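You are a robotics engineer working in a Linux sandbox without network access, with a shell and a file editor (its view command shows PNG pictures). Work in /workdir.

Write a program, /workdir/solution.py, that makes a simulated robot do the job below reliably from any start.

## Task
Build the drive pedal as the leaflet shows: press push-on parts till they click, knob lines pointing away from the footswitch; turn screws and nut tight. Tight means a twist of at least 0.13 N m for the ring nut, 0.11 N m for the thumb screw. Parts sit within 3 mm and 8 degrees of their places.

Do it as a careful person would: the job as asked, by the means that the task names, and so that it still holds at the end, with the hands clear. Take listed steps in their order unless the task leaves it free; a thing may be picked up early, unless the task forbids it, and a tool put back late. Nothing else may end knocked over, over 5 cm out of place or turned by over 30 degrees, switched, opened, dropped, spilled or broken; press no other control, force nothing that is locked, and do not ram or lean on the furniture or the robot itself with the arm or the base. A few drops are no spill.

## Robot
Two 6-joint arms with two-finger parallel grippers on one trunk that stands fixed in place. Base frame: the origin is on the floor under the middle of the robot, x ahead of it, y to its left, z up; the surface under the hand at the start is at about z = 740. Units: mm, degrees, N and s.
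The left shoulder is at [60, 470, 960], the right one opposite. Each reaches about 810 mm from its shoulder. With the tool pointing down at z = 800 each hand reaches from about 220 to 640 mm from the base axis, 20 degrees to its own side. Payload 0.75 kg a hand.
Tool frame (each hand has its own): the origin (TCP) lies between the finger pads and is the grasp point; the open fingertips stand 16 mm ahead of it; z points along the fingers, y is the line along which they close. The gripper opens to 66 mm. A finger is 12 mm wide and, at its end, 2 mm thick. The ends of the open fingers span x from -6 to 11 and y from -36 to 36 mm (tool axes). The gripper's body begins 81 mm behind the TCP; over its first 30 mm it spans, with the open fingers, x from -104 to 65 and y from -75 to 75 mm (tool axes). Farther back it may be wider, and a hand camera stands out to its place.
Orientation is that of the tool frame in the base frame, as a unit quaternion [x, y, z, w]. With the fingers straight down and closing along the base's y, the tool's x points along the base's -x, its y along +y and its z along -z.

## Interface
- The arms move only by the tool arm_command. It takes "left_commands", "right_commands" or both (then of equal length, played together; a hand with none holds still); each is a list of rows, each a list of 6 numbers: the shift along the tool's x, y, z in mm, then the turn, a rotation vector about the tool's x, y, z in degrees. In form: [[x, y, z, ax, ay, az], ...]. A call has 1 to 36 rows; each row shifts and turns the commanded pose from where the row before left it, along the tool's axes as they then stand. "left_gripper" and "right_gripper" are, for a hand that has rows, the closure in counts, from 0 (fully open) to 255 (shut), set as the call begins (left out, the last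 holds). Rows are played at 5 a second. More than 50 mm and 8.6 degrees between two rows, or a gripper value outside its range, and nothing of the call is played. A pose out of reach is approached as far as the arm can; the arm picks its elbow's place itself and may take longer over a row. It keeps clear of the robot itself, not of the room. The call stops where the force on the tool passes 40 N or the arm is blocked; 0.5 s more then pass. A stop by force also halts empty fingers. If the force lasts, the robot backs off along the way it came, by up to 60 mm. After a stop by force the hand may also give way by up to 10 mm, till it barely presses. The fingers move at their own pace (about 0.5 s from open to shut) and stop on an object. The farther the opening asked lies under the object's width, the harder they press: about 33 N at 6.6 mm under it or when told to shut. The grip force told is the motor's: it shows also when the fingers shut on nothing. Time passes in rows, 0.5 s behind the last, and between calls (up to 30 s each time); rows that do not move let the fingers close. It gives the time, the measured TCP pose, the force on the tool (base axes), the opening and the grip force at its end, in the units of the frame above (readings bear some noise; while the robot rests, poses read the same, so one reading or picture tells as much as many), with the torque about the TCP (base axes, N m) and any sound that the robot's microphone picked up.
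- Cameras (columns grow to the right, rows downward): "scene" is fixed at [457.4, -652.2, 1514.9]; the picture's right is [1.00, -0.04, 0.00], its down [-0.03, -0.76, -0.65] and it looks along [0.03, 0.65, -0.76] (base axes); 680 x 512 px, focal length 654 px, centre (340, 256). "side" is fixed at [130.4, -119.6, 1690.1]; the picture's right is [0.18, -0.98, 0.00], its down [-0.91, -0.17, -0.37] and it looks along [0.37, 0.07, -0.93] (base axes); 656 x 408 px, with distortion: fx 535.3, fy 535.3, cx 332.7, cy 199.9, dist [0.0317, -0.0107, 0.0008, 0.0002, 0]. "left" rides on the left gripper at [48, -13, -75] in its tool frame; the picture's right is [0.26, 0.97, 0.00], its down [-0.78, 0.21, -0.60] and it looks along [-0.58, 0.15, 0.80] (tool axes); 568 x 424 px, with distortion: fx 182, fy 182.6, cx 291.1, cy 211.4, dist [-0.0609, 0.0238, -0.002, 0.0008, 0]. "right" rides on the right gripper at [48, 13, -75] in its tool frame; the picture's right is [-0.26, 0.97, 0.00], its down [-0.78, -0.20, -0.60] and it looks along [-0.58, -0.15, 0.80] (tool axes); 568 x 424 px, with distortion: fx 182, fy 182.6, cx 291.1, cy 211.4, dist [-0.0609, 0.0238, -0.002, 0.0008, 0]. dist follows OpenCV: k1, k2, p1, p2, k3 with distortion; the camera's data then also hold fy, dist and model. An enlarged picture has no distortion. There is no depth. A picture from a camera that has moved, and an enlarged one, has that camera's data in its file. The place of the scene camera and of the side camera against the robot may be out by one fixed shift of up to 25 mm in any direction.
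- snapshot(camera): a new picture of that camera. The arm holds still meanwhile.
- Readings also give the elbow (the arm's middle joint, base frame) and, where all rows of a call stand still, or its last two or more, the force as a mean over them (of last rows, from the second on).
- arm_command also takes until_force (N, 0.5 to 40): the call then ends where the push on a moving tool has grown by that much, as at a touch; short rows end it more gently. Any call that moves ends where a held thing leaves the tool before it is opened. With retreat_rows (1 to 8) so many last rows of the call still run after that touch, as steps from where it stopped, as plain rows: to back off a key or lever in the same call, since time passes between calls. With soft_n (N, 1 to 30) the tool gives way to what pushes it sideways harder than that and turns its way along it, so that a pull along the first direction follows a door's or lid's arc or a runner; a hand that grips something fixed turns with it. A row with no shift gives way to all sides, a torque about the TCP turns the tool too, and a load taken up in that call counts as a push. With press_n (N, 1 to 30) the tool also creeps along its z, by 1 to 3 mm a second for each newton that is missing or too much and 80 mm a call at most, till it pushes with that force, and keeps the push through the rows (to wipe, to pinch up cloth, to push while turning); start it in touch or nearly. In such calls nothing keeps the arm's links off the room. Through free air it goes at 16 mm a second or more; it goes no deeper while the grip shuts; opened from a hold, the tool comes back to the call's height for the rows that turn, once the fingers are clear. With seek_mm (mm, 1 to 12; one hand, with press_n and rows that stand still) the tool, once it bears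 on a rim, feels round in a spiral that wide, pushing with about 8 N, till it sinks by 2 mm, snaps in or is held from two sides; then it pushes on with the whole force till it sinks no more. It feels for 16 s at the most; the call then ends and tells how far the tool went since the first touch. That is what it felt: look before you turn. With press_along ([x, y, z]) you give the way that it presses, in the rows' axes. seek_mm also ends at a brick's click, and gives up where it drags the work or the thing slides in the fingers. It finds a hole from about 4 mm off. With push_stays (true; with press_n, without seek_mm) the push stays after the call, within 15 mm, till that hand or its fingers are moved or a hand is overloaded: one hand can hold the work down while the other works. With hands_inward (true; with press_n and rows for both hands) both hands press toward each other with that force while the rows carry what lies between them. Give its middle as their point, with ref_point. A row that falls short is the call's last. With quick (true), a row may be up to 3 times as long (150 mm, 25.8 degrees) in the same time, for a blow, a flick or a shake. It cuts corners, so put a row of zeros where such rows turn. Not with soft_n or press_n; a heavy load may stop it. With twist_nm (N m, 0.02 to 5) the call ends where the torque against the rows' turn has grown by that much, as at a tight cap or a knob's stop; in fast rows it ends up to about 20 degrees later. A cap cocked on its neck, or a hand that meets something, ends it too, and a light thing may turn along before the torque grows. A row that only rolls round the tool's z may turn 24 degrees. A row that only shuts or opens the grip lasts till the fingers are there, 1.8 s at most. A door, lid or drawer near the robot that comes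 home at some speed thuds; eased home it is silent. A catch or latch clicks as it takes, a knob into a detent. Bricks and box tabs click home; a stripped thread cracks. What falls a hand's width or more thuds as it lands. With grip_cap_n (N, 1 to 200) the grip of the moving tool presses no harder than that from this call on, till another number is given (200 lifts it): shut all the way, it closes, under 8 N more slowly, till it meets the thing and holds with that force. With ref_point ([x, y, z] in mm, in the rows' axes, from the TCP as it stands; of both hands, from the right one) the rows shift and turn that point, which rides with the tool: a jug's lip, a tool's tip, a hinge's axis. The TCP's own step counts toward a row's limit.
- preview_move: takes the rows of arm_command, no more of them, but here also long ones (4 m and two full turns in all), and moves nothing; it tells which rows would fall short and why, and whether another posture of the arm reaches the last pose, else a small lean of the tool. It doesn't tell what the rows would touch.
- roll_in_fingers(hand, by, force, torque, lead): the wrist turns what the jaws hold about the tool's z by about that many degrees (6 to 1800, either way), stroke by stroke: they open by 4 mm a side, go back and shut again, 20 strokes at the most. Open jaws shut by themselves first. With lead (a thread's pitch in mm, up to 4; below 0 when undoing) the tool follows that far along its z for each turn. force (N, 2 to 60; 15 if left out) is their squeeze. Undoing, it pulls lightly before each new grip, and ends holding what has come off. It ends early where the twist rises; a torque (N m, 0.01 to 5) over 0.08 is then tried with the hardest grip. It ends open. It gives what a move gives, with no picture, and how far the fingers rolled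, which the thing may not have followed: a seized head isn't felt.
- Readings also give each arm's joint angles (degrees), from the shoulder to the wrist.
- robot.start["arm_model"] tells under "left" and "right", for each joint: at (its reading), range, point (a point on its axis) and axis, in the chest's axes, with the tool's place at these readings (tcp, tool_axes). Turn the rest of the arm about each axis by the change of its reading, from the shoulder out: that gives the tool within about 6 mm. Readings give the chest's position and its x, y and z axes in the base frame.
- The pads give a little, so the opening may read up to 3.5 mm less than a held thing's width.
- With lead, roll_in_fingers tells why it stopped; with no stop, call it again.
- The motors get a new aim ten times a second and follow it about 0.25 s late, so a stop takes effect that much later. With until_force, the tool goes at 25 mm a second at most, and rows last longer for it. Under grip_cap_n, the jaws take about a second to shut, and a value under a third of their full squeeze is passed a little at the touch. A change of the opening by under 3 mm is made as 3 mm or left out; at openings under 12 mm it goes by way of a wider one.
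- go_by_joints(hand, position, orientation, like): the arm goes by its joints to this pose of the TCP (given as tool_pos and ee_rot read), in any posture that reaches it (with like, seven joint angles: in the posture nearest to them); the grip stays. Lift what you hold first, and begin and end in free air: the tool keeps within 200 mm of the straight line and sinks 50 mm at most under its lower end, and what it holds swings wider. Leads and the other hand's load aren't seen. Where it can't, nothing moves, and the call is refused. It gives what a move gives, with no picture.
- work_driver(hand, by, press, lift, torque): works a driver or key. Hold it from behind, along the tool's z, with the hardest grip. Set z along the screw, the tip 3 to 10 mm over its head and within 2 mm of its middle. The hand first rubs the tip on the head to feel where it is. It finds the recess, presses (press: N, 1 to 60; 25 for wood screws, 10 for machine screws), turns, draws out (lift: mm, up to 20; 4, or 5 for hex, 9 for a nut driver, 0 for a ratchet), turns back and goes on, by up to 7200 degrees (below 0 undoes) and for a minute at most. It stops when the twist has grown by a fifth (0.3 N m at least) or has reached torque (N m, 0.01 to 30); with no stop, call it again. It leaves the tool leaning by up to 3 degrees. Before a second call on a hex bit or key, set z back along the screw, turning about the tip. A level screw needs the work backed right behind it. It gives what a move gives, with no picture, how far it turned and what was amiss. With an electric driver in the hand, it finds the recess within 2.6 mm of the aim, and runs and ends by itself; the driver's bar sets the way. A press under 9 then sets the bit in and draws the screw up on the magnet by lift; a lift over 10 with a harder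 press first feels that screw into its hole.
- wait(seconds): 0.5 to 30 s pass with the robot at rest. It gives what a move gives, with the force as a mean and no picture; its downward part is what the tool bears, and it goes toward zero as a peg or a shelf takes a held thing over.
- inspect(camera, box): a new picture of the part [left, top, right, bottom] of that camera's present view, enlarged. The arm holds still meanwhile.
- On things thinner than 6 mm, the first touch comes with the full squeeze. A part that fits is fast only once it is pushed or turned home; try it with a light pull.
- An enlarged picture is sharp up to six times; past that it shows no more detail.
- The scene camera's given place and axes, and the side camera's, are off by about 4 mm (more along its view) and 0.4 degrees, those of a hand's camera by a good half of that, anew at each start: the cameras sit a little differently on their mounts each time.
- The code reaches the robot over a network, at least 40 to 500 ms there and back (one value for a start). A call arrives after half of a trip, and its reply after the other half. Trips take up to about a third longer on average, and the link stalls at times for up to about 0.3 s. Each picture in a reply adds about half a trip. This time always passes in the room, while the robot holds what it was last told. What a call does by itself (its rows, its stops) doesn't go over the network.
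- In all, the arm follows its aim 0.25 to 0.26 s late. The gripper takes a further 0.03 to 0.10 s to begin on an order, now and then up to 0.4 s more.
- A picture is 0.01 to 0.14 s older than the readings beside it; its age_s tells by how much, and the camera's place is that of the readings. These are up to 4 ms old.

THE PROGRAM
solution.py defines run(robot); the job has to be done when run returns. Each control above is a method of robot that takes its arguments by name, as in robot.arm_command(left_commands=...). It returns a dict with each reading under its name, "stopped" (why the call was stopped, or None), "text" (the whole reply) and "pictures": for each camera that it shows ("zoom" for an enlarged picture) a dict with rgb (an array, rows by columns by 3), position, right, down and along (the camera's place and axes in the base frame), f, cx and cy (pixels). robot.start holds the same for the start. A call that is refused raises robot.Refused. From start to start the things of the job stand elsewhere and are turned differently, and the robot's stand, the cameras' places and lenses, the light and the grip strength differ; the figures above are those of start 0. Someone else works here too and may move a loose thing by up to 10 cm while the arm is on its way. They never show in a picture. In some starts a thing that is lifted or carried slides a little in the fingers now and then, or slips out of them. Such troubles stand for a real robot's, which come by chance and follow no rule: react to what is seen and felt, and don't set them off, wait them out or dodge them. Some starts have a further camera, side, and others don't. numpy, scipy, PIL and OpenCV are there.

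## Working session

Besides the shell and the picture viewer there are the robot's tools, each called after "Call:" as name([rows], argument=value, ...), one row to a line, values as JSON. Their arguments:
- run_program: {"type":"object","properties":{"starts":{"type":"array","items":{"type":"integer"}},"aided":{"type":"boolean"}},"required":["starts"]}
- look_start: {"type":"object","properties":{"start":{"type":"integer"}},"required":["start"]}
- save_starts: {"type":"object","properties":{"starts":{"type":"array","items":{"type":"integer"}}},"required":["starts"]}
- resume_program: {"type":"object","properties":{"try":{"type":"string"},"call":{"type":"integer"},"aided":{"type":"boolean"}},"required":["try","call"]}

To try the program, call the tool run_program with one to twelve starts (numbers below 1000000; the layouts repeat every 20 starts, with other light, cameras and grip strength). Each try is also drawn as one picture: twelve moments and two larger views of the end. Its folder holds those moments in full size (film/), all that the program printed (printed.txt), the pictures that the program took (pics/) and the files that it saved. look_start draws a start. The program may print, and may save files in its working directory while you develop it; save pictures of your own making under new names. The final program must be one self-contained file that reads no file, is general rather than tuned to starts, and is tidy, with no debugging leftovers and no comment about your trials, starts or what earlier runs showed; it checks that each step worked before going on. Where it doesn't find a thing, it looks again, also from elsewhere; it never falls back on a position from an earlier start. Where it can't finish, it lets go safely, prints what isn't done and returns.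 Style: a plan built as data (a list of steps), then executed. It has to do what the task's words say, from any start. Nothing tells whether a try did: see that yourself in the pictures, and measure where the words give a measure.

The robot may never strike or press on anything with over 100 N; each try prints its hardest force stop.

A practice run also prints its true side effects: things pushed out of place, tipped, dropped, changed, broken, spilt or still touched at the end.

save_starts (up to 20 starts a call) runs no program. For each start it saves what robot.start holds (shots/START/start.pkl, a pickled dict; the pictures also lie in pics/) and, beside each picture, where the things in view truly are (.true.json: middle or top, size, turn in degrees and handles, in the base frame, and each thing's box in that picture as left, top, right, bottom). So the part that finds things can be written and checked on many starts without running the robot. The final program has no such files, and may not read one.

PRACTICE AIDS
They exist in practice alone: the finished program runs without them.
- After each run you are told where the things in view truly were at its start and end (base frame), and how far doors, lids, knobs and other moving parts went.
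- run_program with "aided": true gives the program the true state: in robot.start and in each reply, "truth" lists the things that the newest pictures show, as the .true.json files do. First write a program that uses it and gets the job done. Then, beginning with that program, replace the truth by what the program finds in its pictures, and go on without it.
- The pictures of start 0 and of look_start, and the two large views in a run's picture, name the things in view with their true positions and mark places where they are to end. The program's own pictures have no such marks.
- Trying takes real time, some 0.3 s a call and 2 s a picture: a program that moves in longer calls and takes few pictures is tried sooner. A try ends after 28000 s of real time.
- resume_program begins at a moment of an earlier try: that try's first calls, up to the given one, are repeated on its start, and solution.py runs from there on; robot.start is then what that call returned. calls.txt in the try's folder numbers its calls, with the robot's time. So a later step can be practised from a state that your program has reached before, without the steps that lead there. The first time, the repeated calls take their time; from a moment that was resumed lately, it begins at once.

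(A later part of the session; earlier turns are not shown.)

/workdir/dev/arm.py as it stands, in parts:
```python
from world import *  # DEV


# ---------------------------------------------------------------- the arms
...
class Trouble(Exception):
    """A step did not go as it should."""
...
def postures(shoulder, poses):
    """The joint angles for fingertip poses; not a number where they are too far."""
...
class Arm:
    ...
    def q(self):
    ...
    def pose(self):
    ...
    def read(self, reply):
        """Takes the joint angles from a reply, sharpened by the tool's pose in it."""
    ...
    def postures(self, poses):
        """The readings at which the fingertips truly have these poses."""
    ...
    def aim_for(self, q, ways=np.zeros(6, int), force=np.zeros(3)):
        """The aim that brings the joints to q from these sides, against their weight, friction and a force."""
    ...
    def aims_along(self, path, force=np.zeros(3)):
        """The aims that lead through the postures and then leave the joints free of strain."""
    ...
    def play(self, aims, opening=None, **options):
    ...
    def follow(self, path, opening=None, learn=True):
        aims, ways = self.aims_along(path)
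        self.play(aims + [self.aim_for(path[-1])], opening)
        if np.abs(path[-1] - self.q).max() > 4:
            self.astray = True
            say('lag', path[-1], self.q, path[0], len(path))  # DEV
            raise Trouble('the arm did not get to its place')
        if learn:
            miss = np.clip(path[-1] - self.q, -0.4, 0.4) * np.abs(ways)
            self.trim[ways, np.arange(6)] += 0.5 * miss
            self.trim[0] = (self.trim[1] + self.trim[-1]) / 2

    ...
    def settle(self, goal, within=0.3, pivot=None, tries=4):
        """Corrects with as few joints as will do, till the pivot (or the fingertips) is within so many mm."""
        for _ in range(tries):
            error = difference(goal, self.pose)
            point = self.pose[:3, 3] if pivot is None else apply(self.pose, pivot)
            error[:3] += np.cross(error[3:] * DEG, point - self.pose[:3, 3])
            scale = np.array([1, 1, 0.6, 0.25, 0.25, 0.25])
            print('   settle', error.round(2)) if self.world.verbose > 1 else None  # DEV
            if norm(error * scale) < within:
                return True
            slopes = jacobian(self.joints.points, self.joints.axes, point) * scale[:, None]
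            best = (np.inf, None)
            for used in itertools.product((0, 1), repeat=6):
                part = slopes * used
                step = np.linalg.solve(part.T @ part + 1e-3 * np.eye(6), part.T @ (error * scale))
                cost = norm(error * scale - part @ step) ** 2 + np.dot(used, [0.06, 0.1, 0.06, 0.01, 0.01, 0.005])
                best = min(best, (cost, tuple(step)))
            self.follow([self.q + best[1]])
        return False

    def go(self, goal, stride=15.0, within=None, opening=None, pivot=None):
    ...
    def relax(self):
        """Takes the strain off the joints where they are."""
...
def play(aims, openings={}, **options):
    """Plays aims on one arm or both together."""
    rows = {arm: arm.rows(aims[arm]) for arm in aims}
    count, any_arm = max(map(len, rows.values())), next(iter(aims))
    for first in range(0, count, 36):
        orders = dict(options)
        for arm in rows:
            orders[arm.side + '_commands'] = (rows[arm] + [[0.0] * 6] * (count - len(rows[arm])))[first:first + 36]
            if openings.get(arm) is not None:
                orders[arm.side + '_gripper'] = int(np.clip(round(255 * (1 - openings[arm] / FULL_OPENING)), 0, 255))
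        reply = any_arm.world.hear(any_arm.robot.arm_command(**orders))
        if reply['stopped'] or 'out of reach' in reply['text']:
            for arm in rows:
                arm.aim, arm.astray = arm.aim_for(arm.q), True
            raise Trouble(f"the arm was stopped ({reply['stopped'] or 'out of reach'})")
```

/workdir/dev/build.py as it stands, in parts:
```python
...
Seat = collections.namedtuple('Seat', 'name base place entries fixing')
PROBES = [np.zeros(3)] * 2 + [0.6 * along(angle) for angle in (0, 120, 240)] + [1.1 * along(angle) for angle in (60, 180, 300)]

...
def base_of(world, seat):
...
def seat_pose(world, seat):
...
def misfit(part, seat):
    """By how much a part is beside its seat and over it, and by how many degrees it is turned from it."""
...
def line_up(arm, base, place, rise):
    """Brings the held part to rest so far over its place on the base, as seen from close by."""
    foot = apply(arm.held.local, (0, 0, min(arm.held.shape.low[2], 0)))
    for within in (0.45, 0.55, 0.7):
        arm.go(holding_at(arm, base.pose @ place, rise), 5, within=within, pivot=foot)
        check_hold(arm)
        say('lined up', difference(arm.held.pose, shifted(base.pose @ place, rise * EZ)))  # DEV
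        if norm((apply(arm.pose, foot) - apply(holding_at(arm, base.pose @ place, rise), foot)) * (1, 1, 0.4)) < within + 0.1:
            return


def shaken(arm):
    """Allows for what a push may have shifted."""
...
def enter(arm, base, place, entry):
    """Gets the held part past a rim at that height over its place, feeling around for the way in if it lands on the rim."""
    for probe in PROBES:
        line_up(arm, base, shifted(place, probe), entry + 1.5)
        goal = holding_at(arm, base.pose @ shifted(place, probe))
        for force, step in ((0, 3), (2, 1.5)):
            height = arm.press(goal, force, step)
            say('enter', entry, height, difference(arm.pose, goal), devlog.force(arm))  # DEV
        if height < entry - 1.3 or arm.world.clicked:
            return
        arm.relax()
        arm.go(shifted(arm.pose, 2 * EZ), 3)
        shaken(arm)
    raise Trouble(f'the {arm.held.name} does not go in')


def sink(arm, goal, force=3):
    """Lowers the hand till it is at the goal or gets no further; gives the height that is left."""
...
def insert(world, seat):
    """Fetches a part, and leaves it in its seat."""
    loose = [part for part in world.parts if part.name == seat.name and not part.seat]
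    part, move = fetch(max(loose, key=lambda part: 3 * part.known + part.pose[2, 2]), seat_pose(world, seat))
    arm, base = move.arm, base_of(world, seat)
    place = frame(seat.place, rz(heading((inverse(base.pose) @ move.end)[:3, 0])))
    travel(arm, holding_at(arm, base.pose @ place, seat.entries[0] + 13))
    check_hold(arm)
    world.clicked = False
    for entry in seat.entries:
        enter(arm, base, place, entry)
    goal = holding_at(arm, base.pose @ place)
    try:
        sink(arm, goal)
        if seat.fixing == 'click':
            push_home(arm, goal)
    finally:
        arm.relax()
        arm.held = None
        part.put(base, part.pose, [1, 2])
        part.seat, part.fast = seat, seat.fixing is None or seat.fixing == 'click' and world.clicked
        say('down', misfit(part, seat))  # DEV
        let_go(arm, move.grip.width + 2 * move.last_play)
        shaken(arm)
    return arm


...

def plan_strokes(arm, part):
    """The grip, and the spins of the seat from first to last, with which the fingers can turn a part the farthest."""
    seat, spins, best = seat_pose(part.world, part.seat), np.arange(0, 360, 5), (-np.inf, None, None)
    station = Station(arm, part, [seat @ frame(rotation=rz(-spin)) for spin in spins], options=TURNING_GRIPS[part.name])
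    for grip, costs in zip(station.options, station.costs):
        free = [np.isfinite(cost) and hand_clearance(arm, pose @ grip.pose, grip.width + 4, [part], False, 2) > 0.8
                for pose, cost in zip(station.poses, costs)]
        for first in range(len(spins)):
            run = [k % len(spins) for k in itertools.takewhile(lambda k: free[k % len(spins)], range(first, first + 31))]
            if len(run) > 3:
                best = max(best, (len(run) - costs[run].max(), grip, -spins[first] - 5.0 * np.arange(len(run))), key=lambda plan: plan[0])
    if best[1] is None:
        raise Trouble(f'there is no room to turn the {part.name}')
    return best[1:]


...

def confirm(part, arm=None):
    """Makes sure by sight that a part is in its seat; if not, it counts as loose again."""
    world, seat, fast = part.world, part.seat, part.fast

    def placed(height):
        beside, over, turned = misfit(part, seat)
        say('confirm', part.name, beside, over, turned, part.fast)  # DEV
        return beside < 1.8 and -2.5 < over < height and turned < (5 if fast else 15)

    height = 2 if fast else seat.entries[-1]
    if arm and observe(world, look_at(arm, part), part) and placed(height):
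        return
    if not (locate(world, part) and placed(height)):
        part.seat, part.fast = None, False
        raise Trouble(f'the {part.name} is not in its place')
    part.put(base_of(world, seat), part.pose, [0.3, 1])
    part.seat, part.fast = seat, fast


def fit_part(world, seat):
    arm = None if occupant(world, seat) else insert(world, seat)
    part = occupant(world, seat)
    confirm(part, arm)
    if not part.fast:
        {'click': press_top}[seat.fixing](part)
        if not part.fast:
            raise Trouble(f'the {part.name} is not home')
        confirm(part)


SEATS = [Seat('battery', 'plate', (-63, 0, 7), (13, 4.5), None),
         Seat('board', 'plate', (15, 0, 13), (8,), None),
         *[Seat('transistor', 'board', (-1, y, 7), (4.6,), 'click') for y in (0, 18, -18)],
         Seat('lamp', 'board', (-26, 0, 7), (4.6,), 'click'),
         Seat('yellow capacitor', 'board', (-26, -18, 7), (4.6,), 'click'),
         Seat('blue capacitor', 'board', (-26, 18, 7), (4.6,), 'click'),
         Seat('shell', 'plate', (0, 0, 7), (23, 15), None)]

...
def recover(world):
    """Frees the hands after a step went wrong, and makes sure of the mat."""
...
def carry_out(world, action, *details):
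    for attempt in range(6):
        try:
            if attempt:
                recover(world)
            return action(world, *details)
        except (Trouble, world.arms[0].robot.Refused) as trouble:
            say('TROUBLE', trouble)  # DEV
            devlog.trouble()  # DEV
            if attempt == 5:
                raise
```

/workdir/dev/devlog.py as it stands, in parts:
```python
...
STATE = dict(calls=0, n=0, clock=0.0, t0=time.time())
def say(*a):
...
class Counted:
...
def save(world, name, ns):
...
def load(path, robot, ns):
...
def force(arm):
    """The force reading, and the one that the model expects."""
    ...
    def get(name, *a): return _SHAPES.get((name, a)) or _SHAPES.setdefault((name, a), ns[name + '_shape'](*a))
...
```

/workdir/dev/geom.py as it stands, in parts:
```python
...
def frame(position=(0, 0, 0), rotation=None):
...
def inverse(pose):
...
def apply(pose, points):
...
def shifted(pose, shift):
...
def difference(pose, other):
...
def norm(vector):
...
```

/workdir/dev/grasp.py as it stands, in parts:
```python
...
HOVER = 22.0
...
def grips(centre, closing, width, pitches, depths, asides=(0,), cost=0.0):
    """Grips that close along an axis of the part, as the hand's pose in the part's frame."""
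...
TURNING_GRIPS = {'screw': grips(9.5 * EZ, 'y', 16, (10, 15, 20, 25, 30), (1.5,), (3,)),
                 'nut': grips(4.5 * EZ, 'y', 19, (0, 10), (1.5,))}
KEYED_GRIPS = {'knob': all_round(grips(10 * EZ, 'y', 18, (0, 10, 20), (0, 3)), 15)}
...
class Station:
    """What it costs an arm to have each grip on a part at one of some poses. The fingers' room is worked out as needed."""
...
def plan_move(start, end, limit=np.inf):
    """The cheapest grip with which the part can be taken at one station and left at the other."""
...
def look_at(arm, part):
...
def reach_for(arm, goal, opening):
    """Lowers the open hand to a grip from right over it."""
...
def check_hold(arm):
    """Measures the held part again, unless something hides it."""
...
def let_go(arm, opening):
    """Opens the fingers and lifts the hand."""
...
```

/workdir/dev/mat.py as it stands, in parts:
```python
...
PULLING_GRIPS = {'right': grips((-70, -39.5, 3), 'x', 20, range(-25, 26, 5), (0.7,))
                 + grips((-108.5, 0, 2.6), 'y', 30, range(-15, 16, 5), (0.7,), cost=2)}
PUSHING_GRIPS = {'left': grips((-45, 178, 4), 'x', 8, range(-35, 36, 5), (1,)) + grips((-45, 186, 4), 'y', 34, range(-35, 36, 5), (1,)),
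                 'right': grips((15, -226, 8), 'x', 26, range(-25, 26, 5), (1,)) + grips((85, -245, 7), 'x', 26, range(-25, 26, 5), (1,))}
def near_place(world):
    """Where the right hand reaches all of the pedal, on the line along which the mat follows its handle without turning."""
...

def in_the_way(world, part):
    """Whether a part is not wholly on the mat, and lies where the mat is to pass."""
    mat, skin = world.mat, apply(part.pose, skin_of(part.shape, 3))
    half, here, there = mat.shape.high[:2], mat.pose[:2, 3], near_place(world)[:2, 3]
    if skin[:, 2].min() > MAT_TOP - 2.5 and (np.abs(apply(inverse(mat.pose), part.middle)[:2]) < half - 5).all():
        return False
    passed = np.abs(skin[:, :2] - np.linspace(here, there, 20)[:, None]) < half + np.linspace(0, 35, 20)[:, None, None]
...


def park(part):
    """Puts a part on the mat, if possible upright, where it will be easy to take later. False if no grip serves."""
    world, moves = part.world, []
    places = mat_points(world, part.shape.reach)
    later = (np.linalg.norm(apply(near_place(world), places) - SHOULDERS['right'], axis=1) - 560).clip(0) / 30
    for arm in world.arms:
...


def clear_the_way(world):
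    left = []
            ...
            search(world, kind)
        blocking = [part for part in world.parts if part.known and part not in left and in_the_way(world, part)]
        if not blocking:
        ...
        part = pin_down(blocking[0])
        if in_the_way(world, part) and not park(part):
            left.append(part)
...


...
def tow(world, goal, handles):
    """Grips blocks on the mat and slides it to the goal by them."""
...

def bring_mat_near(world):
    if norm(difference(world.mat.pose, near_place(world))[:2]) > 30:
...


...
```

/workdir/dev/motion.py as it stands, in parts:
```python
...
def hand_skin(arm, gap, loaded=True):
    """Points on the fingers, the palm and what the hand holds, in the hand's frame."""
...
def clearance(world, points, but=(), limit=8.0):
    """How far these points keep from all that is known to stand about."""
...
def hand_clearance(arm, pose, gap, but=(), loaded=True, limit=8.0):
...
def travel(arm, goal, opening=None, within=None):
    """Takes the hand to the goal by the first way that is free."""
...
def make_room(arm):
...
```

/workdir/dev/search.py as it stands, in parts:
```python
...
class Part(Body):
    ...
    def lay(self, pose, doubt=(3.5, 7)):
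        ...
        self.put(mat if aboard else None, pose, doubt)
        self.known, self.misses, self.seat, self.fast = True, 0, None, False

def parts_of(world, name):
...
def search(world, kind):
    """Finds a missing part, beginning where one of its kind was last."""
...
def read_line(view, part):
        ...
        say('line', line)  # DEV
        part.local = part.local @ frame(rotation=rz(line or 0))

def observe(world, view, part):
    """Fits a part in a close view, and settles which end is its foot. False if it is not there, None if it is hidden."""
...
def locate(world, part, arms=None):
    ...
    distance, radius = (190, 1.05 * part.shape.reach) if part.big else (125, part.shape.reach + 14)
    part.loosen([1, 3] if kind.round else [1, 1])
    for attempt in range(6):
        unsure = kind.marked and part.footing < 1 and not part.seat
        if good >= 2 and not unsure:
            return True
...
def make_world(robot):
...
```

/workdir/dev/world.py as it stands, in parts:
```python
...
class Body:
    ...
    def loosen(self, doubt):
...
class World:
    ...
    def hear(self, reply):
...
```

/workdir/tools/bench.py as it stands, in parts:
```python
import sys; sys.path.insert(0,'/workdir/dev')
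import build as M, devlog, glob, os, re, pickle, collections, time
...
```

```bash
cd /workdir; cat runs/040_start0/log.txt; cat tools/l.sh; grep -E "stroke|seen" runs/039_start23/log.txt | cut -c1-230 | head -14; head -c 1500 runs/040_start0/calls.txt
```

```text
[c3 t5 r3 u1] joint 0 4 residual [0.207, 0.033, 0.039, 0.021, 0.061, 0.021] dt 1.60
[c5 t9 r6 u1] joint 0 -4 residual [-0.161, 0.059, -0.04, -0.013, 0.003, 0.02] dt 1.60
[c7 t13 r8 u1] joint 1 4 residual [-0.021, 0.258, 0.026, -0.004, 0.003, -0.007] dt 1.50
[c9 t17 r10 u1] joint 1 -4 residual [-0.009, -0.089, 0.016, -0.008, -0.006, -0.002] dt 1.60
[c11 t21 r13 u1] joint 2 4 residual [0.001, -0.053, 0.276, 0.006, -0.035, -0.001] dt 1.60
[c13 t25 r15 u1] joint 2 -4 residual [-0.082, -0.063, -0.34, 0.062, -0.055, 0.005] dt 1.70
[c15 t29 r17 u1] joint 3 4 residual [0.026, -0.074, -0.071, 0.18, 0.083, 0.003] dt 1.60
[c17 t33 r19 u1] joint 3 -4 residual [0.018, -0.06, -0.024, -0.195, -0.053, 0.017] dt 1.50
[c19 t37 r22 u1] joint 4 4 residual [0.029, 0.0, -0.073, -0.025, 0.209, 0.006] dt 1.50
[c21 t40 r24 u1] joint 4 -4 residual [0.026, -0.048, -0.056, 0.006, -0.239, 0.007] dt 1.60
[c23 t44 r26 u1] joint 5 4 residual [-0.03, -0.054, -0.011, 0.056, -0.01, 0.092] dt 1.70
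[c25 t48 r28 u1] joint 5 -4 residual [0.055, -0.037, 0.011, -0.064, 0.029, -0.052] dt 1.60
#!/bin/bash
# l.sh run from to [width] [exclude regex]
grep -v -E "${5:-\] v[0-9]|in hand}" /workdir/runs/$1/log.txt | awk -F'[c ]' -v a=$2 -v b=$3 '$2>=a && $2<=b' | sed -E 's/ t[0-9]+ r[0-9]+ u[0-9]+//; s/ +/ /g' | cut -c1-${4:-125}
[c405 t1011 r209 u12] stroke 0 twist 0.00 lag6 0.03 gap 14.20 [ 0.9   0.16  2.87  0.32 -0.19 -0.21] [-0.29, 0.23, 0.15] F [12  6  1] model [10  5 -3]
[c407 t1015 r221 u12]   seen [0.4  5.29 0.09] [-1.12 -2.45 -3.29 -0.39  0.36  0.22] 0.01 [{'centre': [467.0, -171.0, 765.0], 'yaw': -136.0, 'tilt': 0, 'foot_top_z': [755.0, 775.0]}]
[c408 t1020 r241 u12] stroke 1 twist -0.14 lag6 0.27 gap 14.20 [-1.63  1.01 -3.4  -0.01  0.26  0.35] [0.06, 0.09, 0.15] F [12  7 -4] model [ 33  18 -10]
[c410 t1029 r272 u12] stroke 2 twist -0.01 lag6 0.24 gap 14.50 [-1.7   1.5  -3.49  0.13  0.27  0.24] [-0.08, 0.22, 0.09] F [12  9 -3] model [ 30  16 -10]
[c412 t1037 r304 u12] stroke 3 twist -0.00 lag6 0.25 gap 14.20 [-1.68  0.7  -3.51  0.21  0.08  0.01] [-0.22, 0.13, 0.11] F [13  9 -4] model [ 7  4 -8]
[c414 t1042 r321 u13]   seen [0.42 5.32 0.31] [-1.04 -2.92 -3.37 -0.21  0.5   0.14] 0.01 [{'centre': [467.0, -171.0, 765.0], 'yaw': 80.0, 'tilt': 0, 'foot_top_z': [755.0, 774.0]}]
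[c415 t1046 r341 u13] stroke 4 twist -0.06 lag6 0.35 gap 14.50 [-1.69  1.43 -3.29  0.06  0.3   0.47] [-0.07, 0.09, 0.11] F [10  8 -3] model [ 41  22 -11]
[c417 t1055 r375 u13] stroke 5 twist -0.01 lag6 0.18 gap 14.50 [-1.75  1.5  -3.37  0.09 -0.02  0.18] [-0.13, 0.26, 0.11] F [12  8 -3] model [14  8 -8]
[c419 t1064 r406 u13] stroke 6 twist -0.01 lag6 0.38 gap 14.20 [-2.15  0.69 -3.29  0.14  0.16  0.29] [-0.05, 0.29, 0.09] F [10  9 -2] model [12  7 -8]
[c421 t1068 r424 u13]   seen [0.4  5.28 0.4 ] [-0.89 -3.39 -3.21 -0.3   0.35  0.4 ] 0.00 [{'centre': [467.0, -172.0, 764.0], 'yaw': -63.0, 'tilt': 0, 'foot_top_z': [755.0, 774.0]}]
[c422 t1074 r442 u13] stroke 7 twist -0.01 lag6 0.23 gap 14.50 [-1.59  0.53 -3.4   0.12 -0.15  0.12] [-0.2, 0.18, 0.12] F [13 10 -4] model [ 8  5 -8]
[c424 t1082 r475 u13] stroke 8 twist -0.04 lag6 0.57 gap 14.20 [-2.12  0.1  -3.09  0.03  0.13  0.6 ] [-0.17, -0.01, 0.1] F [11  8 -5] model [15  8 -8]
[c426 t1091 r510 u13] stroke 9 twist 0.04 lag6 0.49 gap 14.50 [-2.15 -0.35 -3.55  0.2  -0.04  0.18] [-0.18, 0.25, 0.08] F [12  9 -2] model [-10  -5  -7]
[c428 t1095 r527 u14]   seen [0.39 5.21 0.47] [-0.97 -3.67 -3.36 -0.34  0.13  0.21] 0.03 [{'centre': [467.0, -173.0, 764.0], 'yaw': 158.0, 'tilt': 0, 'foot_top_z': [754.0, 774.0]}]
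1 1.5 s go_by_joints
2 3.1 s arm_command
3 5.4 s wait
4 7.0 s arm_command
5 9.3 s wait
6 10.8 s arm_command
7 13.1 s wait
8 14.7 s arm_command
9 17.1 s wait
10 18.7 s arm_command
11 21.0 s wait
12 22.7 s arm_command
13 25.0 s wait
14 26.6 s arm_command
15 28.9 s wait
16 30.4 s arm_command
17 32.8 s wait
18 34.3 s arm_command
19 36.7 s wait
20 38.3 s arm_command
21 40.5 s wait
22 42.2 s arm_command
23 44.4 s wait
24 46.0 s arm_command
25 48.3 s wait
```

```bash
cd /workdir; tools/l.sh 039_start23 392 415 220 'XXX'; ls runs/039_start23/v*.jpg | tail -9
```

```text
[c392] down (1.3127963783256218, 4.598922099770334, 0.5116620617098653)
[c395] v13 r plate:0.92/1.6 shell:0.59/2.0 screw:0.60/2.2 chi 8
[c395] confirm screw 0.51 4.90 1.03 False
[c395] [{'centre': [467.0, -171.0, 765.0], 'yaw': -87.0, 'tilt': 0, 'foot_top_z': [755.0, 775.0]}]
[c395] plan [ 0.34 0. -0.94] [0.94 0. 0.34] [-155. -160. -165. -170. -175. -180. -185. -190. -195. -200. -205.]
[c397] v14 r mat:0.51/1.3 plate:0.87/0.5 shell:0.68/1.2 screw:0.63/0.5 chi 22
[c404] at grip [ 0.69 0.27 2.72 0.17 -0.08 0.03]
[c405] stroke 0 twist 0.00 lag6 0.03 gap 14.20 [ 0.9 0.16 2.87 0.32 -0.19 -0.21] [-0.29, 0.23, 0.15] F [12 6 1] model [10 5 -3]
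[c407] v15 r mat:0.57/0.6 shell:0.81/0.3 screw:0.61/0.6 chi 9
[c407] seen [0.4 5.29 0.09] [-1.12 -2.45 -3.29 -0.39 0.36 0.22] 0.01 [{'centre': [467.0, -171.0, 765.0], 'yaw': -136.0, 'tilt': 0, 'foot_top_z': [755.0, 775.0]}]
[c408] stroke 1 twist -0.14 lag6 0.27 gap 14.20 [-1.63 1.01 -3.4 -0.01 0.26 0.35] [0.06, 0.09, 0.15] F [12 7 -4] model [ 33 18 -10]
[c410] stroke 2 twist -0.01 lag6 0.24 gap 14.50 [-1.7 1.5 -3.49 0.13 0.27 0.24] [-0.08, 0.22, 0.09] F [12 9 -3] model [ 30 16 -10]
[c412] stroke 3 twist -0.00 lag6 0.25 gap 14.20 [-1.68 0.7 -3.51 0.21 0.08 0.01] [-0.22, 0.13, 0.11] F [13 9 -4] model [ 7 4 -8]
[c414] v16 r mat:0.57/0.5 shell:0.89/0.6 screw:0.61/1.2 chi 13
[c414] seen [0.42 5.32 0.31] [-1.04 -2.92 -3.37 -0.21 0.5 0.14] 0.01 [{'centre': [467.0, -171.0, 765.0], 'yaw': 80.0, 'tilt': 0, 'foot_top_z': [755.0, 774.0]}]
[c415] stroke 4 twist -0.06 lag6 0.35 gap 14.50 [-1.69 1.43 -3.29 0.06 0.3 0.47] [-0.07, 0.09, 0.11] F [10 8 -3] model [ 41 22 -11]
runs/039_start23/v0013.jpg
runs/039_start23/v0014.jpg
runs/039_start23/v0015.jpg
runs/039_start23/v0016.jpg
runs/039_start23/v0017.jpg
runs/039_start23/v0018.jpg
runs/039_start23/v0019.jpg
runs/039_start23/v0020.jpg
runs/039_start23/v0021.jpg
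```

```bash
cd /workdir && python3 tools/sheet.py 2 560 runs/039_start23/v0014.jpg runs/039_start23/v0015.jpg runs/039_start23/v0016.jpg runs/039_start23/v0021.jpg
```

```text
(no output)
```

View /workdir/view/s.png

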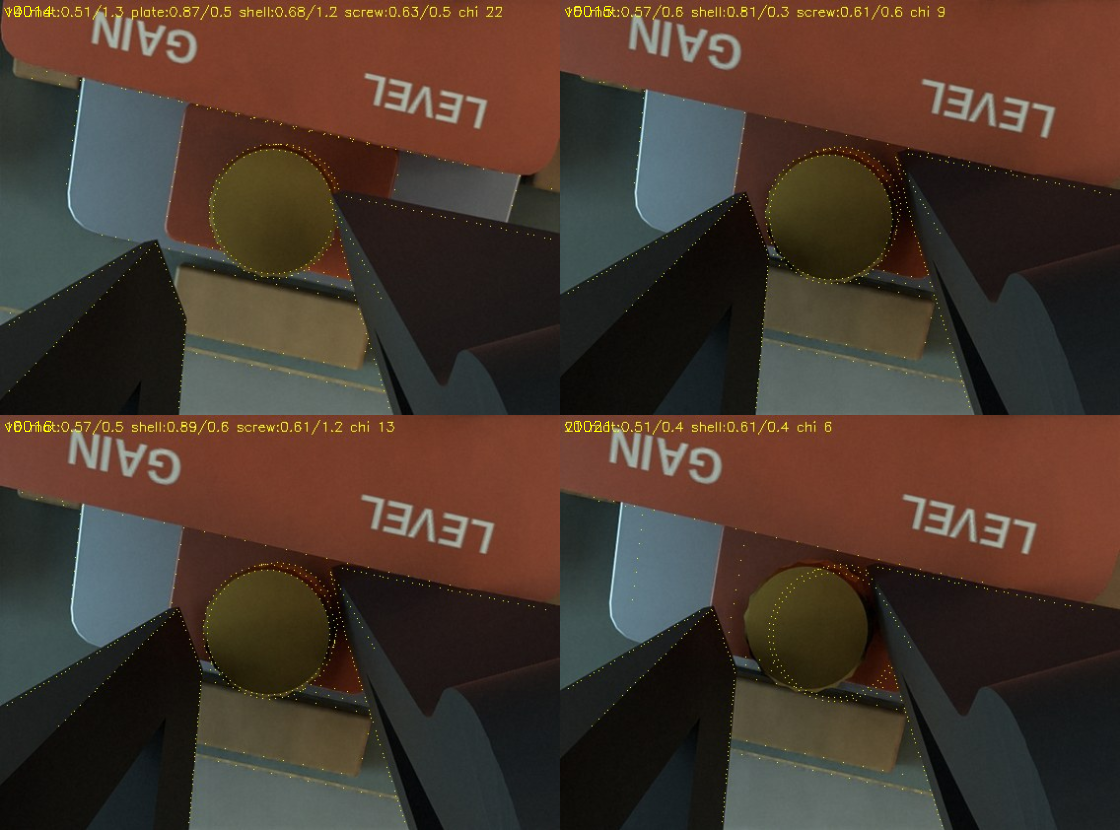

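```bash
cd /workdir && sed -n 1,57p dev/find.py && sed -n 196,236p dev/find.py
```

```text
from motion import *  # DEV


# ---------------------------------------------------------------- telling the parts in a picture

def resting(tilts, step=15):
    """Orientations of a round part, by the tilts of its axis."""
    return [rz(way) @ ry(tilt) for tilt in tilts for way in range(0, 360, step if tilt % 180 else 360)]


def headings(step, *tilts):
    return [rz(way) @ tilt for tilt in (np.eye(3), *tilts) for way in range(0, 360, step)]


# Tests on the logarithms of red and of blue against green, and on the brightness against the whole picture.
COLOURS = {
    'blue': lambda red, blue, light: (blue > 0.26) & (blue - red > 0.48),
    'red': lambda red, blue, light: red > 0.75,
    'orange': lambda red, blue, light: (red > 0.25) & (red < 1.2),
    'yellow': lambda red, blue, light: blue < -0.9,
    'brass': lambda red, blue, light: (blue < -0.45) & (blue > -1.1) & (red < 0.4),
    'black': lambda red, blue, light: (light < 0.55) & (abs(blue) < 0.4) & (abs(red) < 0.45),
    'grey': lambda red, blue, light: (light > 0.5) & (abs(blue) < 0.3) & (abs(red) < 0.25),
    'white': lambda red, blue, light: (light > 1.0) & (abs(blue) < 0.3) & (abs(red) < 0.25),
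    'any': lambda red, blue, light: light > 0}


class Kind:
    """A sort of part: its shape, its colour, its ways to lie, its seats on the mat and what marks its foot."""

    def __init__(self, name, shape, colour, share, rests, count=1, seats=(), wires=False, hole=0.0, band=False):
        self.name, self.shape, self.colour, self.share = name, shape, COLOURS[colour], share
        self.rests, self.count, self.seats, self.wires, self.hole = np.array(rests), count, seats, wires, hole
        self.round, self.skin = not len(shape.blocks), shape.skin(shape.reach / 5) - shape.middle
        self.ends = np.array([shape.low, shape.high]) * (EZ if self.round else 1)
        self.weight, self.marked = 0.8 if colour == 'grey' else 1.0, wires or hole > 0 or band


SLIM, STOUT = resting((90, 65, 115)), resting((0, 90)) + resting((35, 62), 30)
KINDS = {kind.name: kind for kind in (
    Kind('plate', plate_shape(), 'any', 0, [rz(way) for way in range(-24, 25, 4)], 0),
    Kind('shell', shell_shape(), 'orange', 0.5, headings(5)),
    Kind('board', board_shape(), 'any', 0, headings(8, rx(14), rx(-14), ry(8), ry(-8))),
    Kind('battery', battery_shape(), 'blue', 0.25, headings(10, rx(13), rx(-13), ry(16), ry(-16), ry(36), ry(-36), ry(90)), band=True),
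    Kind('transistor', transistor_shape(), 'grey', 0.55, SLIM, 3, RACK_HOLES, wires=True),
    Kind('lamp', lamp_shape(), 'red', 0.45, SLIM, 1, RACK_HOLES, wires=True),
    Kind('yellow capacitor', capacitor_shape(), 'yellow', 0.15, SLIM, 1, RACK_HOLES, wires=True),
    Kind('blue capacitor', capacitor_shape(), 'blue', 0.15, SLIM, 1, RACK_HOLES, wires=True),
    Kind('screw', screw_shape(), 'brass', 0.45, SLIM + resting((180,)), 2, SCREW_HOLES, wires=True),
    Kind('washer', washer_shape(), 'white', 0.45, resting((0,)) + resting((25, 50), 30), 1, PEGS),
    Kind('nut', nut_shape(), 'grey', 0.35, STOUT, 1, PEGS),
    Kind('cap', cap_shape(), 'black', 0.45, STOUT, hole=4.3),
    Kind('knob', knob_shape(), 'white', 0.5, STOUT, 3, hole=3.4))}
SMALL = [kind for kind in KINDS.values() if kind.shape.reach < 40]
DISC = np.array([(r * math.cos(2.4 * k), r * math.sin(2.4 * k)) for k, r in enumerate(np.sqrt((np.arange(300) + 0.5) / 300))])


def flipped(shape, pose):
    """The pose of a part with its body end for end."""
    if len(shape.blocks):
        return pose @ frame((*(shape.blocks[0, :2] + shape.blocks[0, 3:5]), 0), rz(180))
    return pose @ frame((0, 0, shape.rods[shape.rods[:, 2] > 3, 4].max() if shape.low[2] < 0 else shape.rods[0, 4]), rx(180))


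def foot_marks(view, veils, kind, pose):
    """From -1 to 1, how clearly the picture shows the foot's wires, hole or copper band where this pose has them."""
    shape, facing = kind.shape, angle_between(pose[:3, 2], pose[:3, 3] - view.eye)
    if not kind.round:
        points = apply(pose, grid(range(-9, 10, 3), (-19, -16, -13), [17.1]))
        points = points[view.open_to(points, veils)]
        return 1 - 2 * colour_share(view, kind, view.project(points)) if len(points) > 5 else 0.0
    if kind.wires:
        points = apply(pose, np.outer(np.linspace(-1.2, -4.4, 13), EZ))
        points = points[view.open_to(points, [*veils, (Shape().core(0, 0, shape.high[0], 0, 11), inverse(pose), 0.3)])]
        if len(points) < 5:
            return 0.0
        aside = np.outer(np.linspace(-3.2, 3.2, 33), unit(np.cross(pose[:3, 2], pose[:3, 3] - view.eye)))
        profile = view.sample(view.project(points[:, None] + aside), 0.7).mean(0)
        strength = math.sqrt(((2 * profile[3:-3] - profile[6:] - profile[:-6]) ** 2).mean()) / 5
    else:
        spokes = np.array([along(angle) for angle in range(0, 360, 12)])
        if facing > 68 or view.open_to(apply(pose, kind.hole * spokes - 0.5 * EZ), veils).mean() < 0.6:
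            return 0.0
        light = view.sample(view.project(apply(pose, spokes[:, None] * (kind.hole + np.linspace(-1.4, 1.4, 9))[:, None])), 1.0)
        strength = np.percentile((light[:, 2:] - light[:, :-2]).mean(2).max(1), 30) / 3
    return float(np.clip(math.log(max(strength, 0.01)), -1, 1))


def knob_line(view, pose):
    """The angle of the dark line on a knob's top, about its axis; None where it does not show."""
    angles = np.arange(360)
    spokes = np.array([along(angle) for angle in angles])[:, None] * np.linspace(2.5, 7, 10)[:, None]
    light = view.sample(view.project(apply(pose, spokes + 17 * EZ)), 1.0).mean(2)
    dark = (np.median(light) - light.mean(1)).clip(0)
    near = np.abs(wrap(angles - dark.argmax())) < 35
    if dark.max() < 0.25 * np.median(light) or dark[~near].max() > 0.6 * dark.max():
        return None
    return dark.argmax() + np.average(wrap(angles - dark.argmax())[near], weights=(dark[near] - 0.3 * dark.max()).clip(0))
```

```bash
cd /workdir && python3 - <<'EOF'
import re
def sub(path, old, new, count=1):
    s=open(path).read()
    assert old in s, (path, old)
    open(path,'w').write(s.replace(old,new,count))

# trace
open('dev/devlog.py','a').write('''
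def trace(arm):
    r = STATE.get('moved')
    if r is None: return
    with open('trace.txt', 'a') as f:
        print(STATE['calls'], arm.side[0], 'p', arm.pose[:3, 3].round(1), 'aim-q', (arm.aim - arm.q).round(2), 'gap', arm.gap, 'F', np.round(r[arm.side + '_wrist_force']).astype(int), 'tw %.2f' % arm.twist, 'q', arm.q.round(1), file=f)
''')
sub('dev/arm.py', "        if reply['stopped'] or 'out of reach' in reply['text']:", "        [devlog.trace(arm) for arm in rows]  # DEV\n        if reply['stopped'] or 'out of reach' in reply['text']:")
sub('dev/arm.py', "from world import *  # DEV\n", "from world import *  # DEV\nimport devlog  # DEV\n")
# trim is not learnt from contacts
sub('dev/arm.py', '''        for _ in range(tries):
            error = difference(goal, self.pose)''', '''        trim = self.trim.copy()
        for _ in range(tries):
            error = difference(goal, self.pose)''')
sub('dev/arm.py', '''            self.follow([self.q + best[1]])
        return False''', '''            self.follow([self.q + best[1]])
        self.trim = (self.trim + 3 * trim) / 4
        return False''')
sub('dev/arm.py', '''        self.play(aims + [self.aim_for(path[-1])], opening)
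''', '''        self.play([self.aim_for(self.q)] * (opening is not None) + aims + [self.aim_for(path[-1])], opening)
''')
# mat
sub('dev/mat.py', 'def in_the_way(world, part):', 'def work_place(world):\n    """Where the palm has room beside the trunk to turn the near screw."""\n    return frame((450, max(near_place(world)[1, 3], -190), MAT_TOP), world.home[:3, :3])\n\n\ndef in_the_way(part, goal):')
sub('dev/mat.py', "mat, skin = world.mat, apply(", "mat, skin = part.world.mat, apply(")
sub('dev/mat.py', "mat.pose[:2, 3], near_place(world)[:2, 3]", "mat.pose[:2, 3], goal[:2, 3]")
sub('dev/mat.py', "def park(part):", "def park(part, goal):")
sub('dev/mat.py', "apply(near_place(world), places)", "apply(goal, places)")
sub('dev/mat.py', "def clear_the_way(world):", "def clear_the_way(world, goal):")
sub('dev/mat.py', "if part.known and part not in left and in_the_way(world, part)]", "if part.known and part not in left and in_the_way(part, goal)]")
sub('dev/mat.py', "if in_the_way(world, part) and not park(part):", "if in_the_way(part, goal) and not park(part, goal):")
s=open('dev/mat.py').read()
s=s[:s.index('def bring_mat_near')]+'''def move_mat(world, place, handles, limits):
    """Tows the mat to a place, and again while it is farther off than the limit for that try."""
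    goal = place(world)
    for limit in limits:
        error = difference(world.mat.pose, goal)
        if norm(error[:2]) + 2 * abs(error[5]) < limit:
            return
        clear_the_way(world, goal)
        tow(world, goal, handles)


def home_place(world):
    return world.home
'''
open('dev/mat.py','w').write(s)
# knob line
sub('dev/search.py', "self.known, self.misses, self.seat, self.fast = True, 0, None, False", "self.known, self.misses, self.seat, self.fast, self.lined = True, 0, None, False, False")
sub('dev/search.py', "        part.local = part.local @ frame(rotation=rz(line or 0))", "        if line is not None:\n            part.local, part.lined = part.local @ frame(rotation=rz(line)), True")
sub('dev/search.py', "        unsure = kind.marked and part.footing < 1 and not part.seat\n        if good >= 2 and not unsure:", "        unsure = kind.marked and part.footing < 1 and not part.seat\n        if good >= 2 and not unsure and (part.lined or part.name != 'knob' or part.pose[2, 2] < 0.9):")
sub('dev/search.py', "    part.loosen([1, 3] if kind.round else [1, 1])\n", "    part.loosen([1, 3] if kind.round else [1, 1])\n    part.lined = False\n")

s=open('dev/build.py').read()
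a=s.index('def plan_strokes'); b=s.index('def confirm')
s=s[:a]+'''def plan_strokes(part):
    """The arm, the grip, and the spins of the seat from first to last, with which the fingers can turn a part the farthest."""
    seat, spins, best = seat_pose(part.world, part.seat), np.arange(0, 360, 4), (-np.inf, None)
    for arm in part.world.arms:
        station = Station(arm, part, [seat @ frame(rotation=rz(-spin)) for spin in spins], options=TURNING_GRIPS[part.name])
        for grip, costs in zip(station.options, station.costs):
            hands = station.poses @ grip.pose
            free = [np.isfinite(cost) and hand_clearance(arm, hand, grip.width + 4, [part], False, 2) > 0.8 for hand, cost in zip(hands, costs)]
            for first in range(len(spins)):
                run = [k % len(spins) for k in itertools.takewhile(lambda k: free[k % len(spins)], range(first, first + 41))]
                if len(run) > 4 and np.abs(np.diff(arm.postures(hands[run]), axis=0)).max() < 12:
                    stroke = -spins[first] - np.linspace(0, 4 * (len(run) - 1), len(run) // 2 + 1)
                    best = max(best, (len(run) - costs[run].max(), arm, grip, stroke), key=lambda plan: plan[0])
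    if best[1] is None:
        raise Trouble(f'there is no room to turn the {part.name}')
    return best[1:]


def stroke_poses(part, grip, spins):
    seat = seat_pose(part.world, part.seat)
    axis = shifted(seat, (part.pose - seat)[:3, 3] * (1, 1, 0))
    return np.array([axis @ frame(LEAD * (spin - spins[0]) / 360 * EZ, rz(spin)) @ grip.pose for spin in spins])


def swing(arm, hands, opening, force):
    """Shuts the fingers, and then takes the hand through these poses, leaning down with that force."""
    arm.play([arm.aim] + arm.aims_along(arm.postures(hands[1:]), -force * EZ)[0], opening)


def turn_tight(part):
    """Turns a screw or a nut, stroke by stroke, till it resists."""
    world = part.world
    arm, grip, spins = plan_strokes(part)
    say('strokes', arm.side, (seat_pose(world, part.seat) @ grip.pose)[:3, 2], spins[0], spins[-1])  # DEV
    opening, firm = grip.width + 5.5, 0
    make_room(arm)
    travel(arm, shifted(stroke_poses(part, grip, spins)[0], HOVER * EZ), opening)
    observe(world, look_at(arm, part), part)
    reach_for(arm, stroke_poses(part, grip, spins)[0], opening)
    for stroke in range(int(EXP.get('turns', 9) * 360 / (spins[0] - spins[-1]))):
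        hands = stroke_poses(part, grip, spins)
        swing(arm, hands, EXP.get('squeeze', lambda k: 0)(firm) and grip.width - EXP['squeeze'](firm), 2)
        lag = arm.aim[5] - arm.q[5]
        say('stroke', stroke, 'twist', float(arm.twist), 'lag6', float(lag), 'gap', arm.gap, difference(arm.pose, hands[-1]), devlog.force(arm))  # DEV
        if lag > 0.7:
            for _ in range(2):
                world.hear(arm.robot.wait(seconds=0.5)); say('   wait twist', float(arm.twist), 'lag6', float(arm.aim[5] - arm.q[5]))
        firm += lag > 0.7
        if firm >= EXP.get('firm', 3):
            break
        arm.follow(list(arm.postures(hands[-2::-1])), opening)
        if stroke % 4 == 0:
            shaken(arm)
            observe(world, look_at(arm, part), part)
            say('  seen', np.array(misfit(part, part.seat)), EXP['truth'](part))  # DEV
        say('  back', difference(arm.pose, stroke_poses(part, grip, spins)[0]))  # DEV
        arm.settle(stroke_poses(part, grip, spins)[0], 1.1, tries=2)
    part.fast = firm >= 3
    arm.relax()
    let_go(arm, opening)
    shaken(arm)
    part.loosen([0.2, 0.2, 3, 1, 1, 0])


'''+s[b:]
s=s.replace("{'click': press_top}","{'click': press_top, 'thread': turn_tight}")
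s=s.replace("PROBES = [","LEAD = 1.0\nEXP = {}\nPROBES = [")
s=s.replace("""         Seat('shell', 'plate', (0, 0, 7), (23, 15), None)]""","""         Seat('shell', 'plate', (0, 0, 7), (23, 15), None),
         *[Seat('screw', 'plate', (x, 0, 9.5), (7.9,), 'thread') for x in (90, -90)],
         Seat('washer', 'board', (-49, 0, 28), (20.8, 9.5), None),
         Seat('nut', 'board', (-49, 0, 31), (17.8,), 'thread'),
         Seat('cap', 'board', (-49, 0, 41), (7.8,), 'click'),
         *[Seat('knob', 'board', (x, y, 29), (11.8,), 'click') for x, y in POTS]]""")
s=s.replace("""    try:
        sink(arm, goal)
""","""    try:
        if seat.fixing == 'thread':
            line_up(arm, base, place, min(arm.pose[2, 3] - goal[2, 3], 8))
        sink(arm, goal)
""") if False else s
s=s.replace("""    check_hold(arm)
    world.clicked = False
""","""    check_hold(arm)
    if part.name in KEYED_GRIPS and not part.lined:
        raise Trouble(f'the line of the {part.name} does not show')
    world.clicked = False
""")
open('dev/build.py','w').write(s)
EOF
grep -n "lined" dev/*.py | cut -c1-150
```

```text
dev/build.py:37:        say('lined up', difference(arm.held.pose, shifted(base.pose @ place, rise * EZ)))  # DEV
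dev/build.py:93:    if part.name in KEYED_GRIPS and not part.lined:
dev/search.py:29:        self.known, self.misses, self.seat, self.fast, self.lined = True, 0, None, False, False
dev/search.py:205:            part.local, part.lined = part.local @ frame(rotation=rz(line)), True
dev/search.py:231:    part.lined = False
dev/search.py:234:        if good >= 2 and not unsure and (part.lined or part.name != 'knob' or part.pose[2, 2] < 0.9):
```

```bash
cd /workdir && python3 - <<'EOF'
def sub(path, old, new, count=1):
    s=open(path).read()
    assert old in s, (path, old)
    open(path,'w').write(s.replace(old,new,count))
sub('dev/build.py', "    raise Trouble(f'the {arm.held.name} does not go in')", "    if arm.held.name == 'nut' and entry < 8: return line_up(arm, base, place, entry + 1.5)  # DEV\n    raise Trouble(f'the {arm.held.name} does not go in')")
sub('dev/build.py', "(17.8,), 'thread')", "(17.8, 6.5), 'thread')")
sub('dev/build.py', "            if attempt == 5:\n                raise", "            if attempt == EXP.get('attempts', 6) - 1: raise  # DEV\n            if attempt == 5:\n                raise")
EOF
cat > solution.py <<'EOF'
import sys, os; sys.path.insert(0,'/workdir/dev')
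import build as M, devlog
from build import *
def tr(part):
    ts=[t for t in devlog.STATE.get('truth',[]) if part.name.split()[-1] in t.get('name','') and norm(np.array(t.get('centre',(0,0,0)))-part.middle)<15]
    return [{k:v for k,v in t.items() if k not in('box','size','name')} for t in ts]
def run(robot):
    devlog.STATE.update(limit=2700, patience=12)
    st=int(os.getcwd().split('start')[-1])
    EXP.update(truth=tr, attempts=3)
    w=make_world(devlog.Counted(robot))
    def step(name, *a):
        try: carry_out(w,*a)
        except Trouble as t:
            say('GAVE UP',name,t); recover(w)
        for p in w.parts:
            if len(a)>1 and p.seat is not None and p.seat==a[1]: say('truth',tr(p), 'est', p.middle)
        devlog.save(w,name,vars(M))
    step('bearings',get_bearings); step('near',move_mat,near_place,PULLING_GRIPS,(30,))
    step('s1',fit_part,SEATS[1]); step('s8',fit_part,SEATS[8])
    if st in (41,43):
        EXP.update(firm=8); step('s9',fit_part,SEATS[9]); return
    step('work',move_mat,work_place,PUSHING_GRIPS,(20,25))
    if st in (44,47):
        EXP.update(firm=7, squeeze=lambda k: 3 if k<4 else 0); step('s10',fit_part,SEATS[10]); return
    EXP.update(firm=5, squeeze=(lambda k: 3 if k<3 else 0) if st%2 else (lambda k:0))
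    for k in range(11,17): step(f's{k}',fit_part,SEATS[k])
    step('home',move_mat,home_place,PUSHING_GRIPS,(8,15,30))
EOF
cat > /tmp/t1.py <<'EOF'
import sys,os,time; sys.path.insert(0,'/workdir/dev'); os.chdir('/tmp')
import build as M, devlog
from build import *
w=devlog.load('/workdir/runs/037_start23/s8.state',None,vars(M))
for p in w.parts: p.lined=False
print(w.mat.pose[:3,3], work_place(w)[:3,3], [ (p.name) for p in w.parts if in_the_way(p,work_place(w))])
for goal in (work_place(w), w.home):
    for arm in w.arms:
        m=plan_move(*[Station(arm,w.mat,[pose],options=PUSHING_GRIPS[arm.side]) for pose in (w.mat.pose,goal)])
        print(arm.side,m.cost,m.grip and m.grip.pose[:3,2:].T)
    if goal is not w.home: w.mat.local=goal
for k in (9,10,12):
    s=SEATS[k]; p=parts_of(w,s.name)[0]; p.put(base_of(w,s),seat_pose(w,s),[.1]); p.seat=s
    t=time.time()
    try:
        arm,g,sp=plan_strokes(p); print(s,arm.side,g.pose[:3,2],sp[0],sp[-1],len(sp),time.time()-t, arm.postures(stroke_poses(p,g,sp))[[0,-1]])
    except Trouble as e: print(s,e)
EOF
python3 /tmp/t1.py
```

```text
[ 380.16 -170.51  748.77] [ 450.   -174.17  749.  ] []
left 0.36665586288764274 [[ -0.    -0.26  -0.97]
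 [-45.   177.74   3.03]]
right 1.2666558628876428 [[  -0.     -0.26   -0.97]
 [  15.   -226.26    7.03]]
left 0.3671766518599033 [[ -0.    -0.26  -0.97]
 [-45.   177.74   3.03]]
right 6.028479229133906e-08 [[   0.    0.   -1.]
 [  15. -226.    7.]]
Seat(name='screw', base='plate', place=(90, 0, 9.5), entries=(7.9,), fixing='thread') there is no room to turn the screw
Seat(name='screw', base='plate', place=(-90, 0, 9.5), entries=(7.9,), fixing='thread') right [ 0.34  0.   -0.94] -340.0 -380.0 6 1.0655128955841064 [[  48.49   23.81  120.68  -26.     21.37 -124.95]
 [  53.53   28.97  110.36  -27.94   40.52  -82.  ]]
Seat(name='nut', base='board', place=(-49, 0, 31), entries=(17.8, 6.5), fixing='thread') right [ 0.  0. -1.] -300.0 -460.0 21 0.4415569305419922 [[ 38.41  33.44  90.25   3.01  57.01 -21.41]
 [ 38.07  32.48  92.14   2.88  56.08 138.33]]
```

```bash
cd /workdir && cat > /tmp/t2.py <<'EOF'
import sys,os,time; sys.path.insert(0,'/workdir/dev'); os.chdir('/tmp')
import build as M, devlog
from build import *
w=devlog.load('/workdir/runs/037_start23/s8.state',None,vars(M))
s=SEATS[10]; p=parts_of(w,s.name)[0]
sh=parts_of(w,'shell')[0]
for lean in (15,20,25,30,35,40):
  out=[]
  for aside in (2,3,4,5):
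    for h,depth in ((9.5,1.5),(10.5,1.5)):
        g=grips(h*EZ,'y',16,(lean,),(depth,),(aside,))
        best=0
        for gg in g:
            free=[]
            for spin in range(-90,91,2):
                hand=seat_pose(w,s)@frame(rotation=rz(spin))@gg.pose
                pts=apply(inverse(sh.pose)@hand,hand_skin(w.arms[1],20,False))
                free.append(sh.shape.clearance(pts,2.)>0.8)
            best=max(best,2*(sum(free)-1))
        out.append(best)
  print(lean,out)
print(g[0].pose, g[1].pose)
EOF
python3 /tmp/t2.py
```

```text
15 [28, 28, 32, 32, 36, 40, 42, 44]
20 [38, 40, 44, 44, 48, 48, 52, 52]
25 [48, 48, 52, 52, 56, 56, 60, 60]
30 [48, 48, 56, 56, 66, 66, 68, 68]
35 [48, 48, 56, 56, 64, 64, 76, 76]
40 [48, 48, 56, 56, 66, 66, 0, 72]
[[-0.77  0.    0.64 -2.87]
 [ 0.    1.    0.    0.  ]
 [-0.64  0.   -0.77  6.14]
 [ 0.    0.    0.    1.  ]] [[ 0.77  0.    0.64 -2.87]
 [ 0.   -1.    0.    0.  ]
 [ 0.64  0.   -0.77  6.14]
 [ 0.    0.    0.    1.  ]]
```

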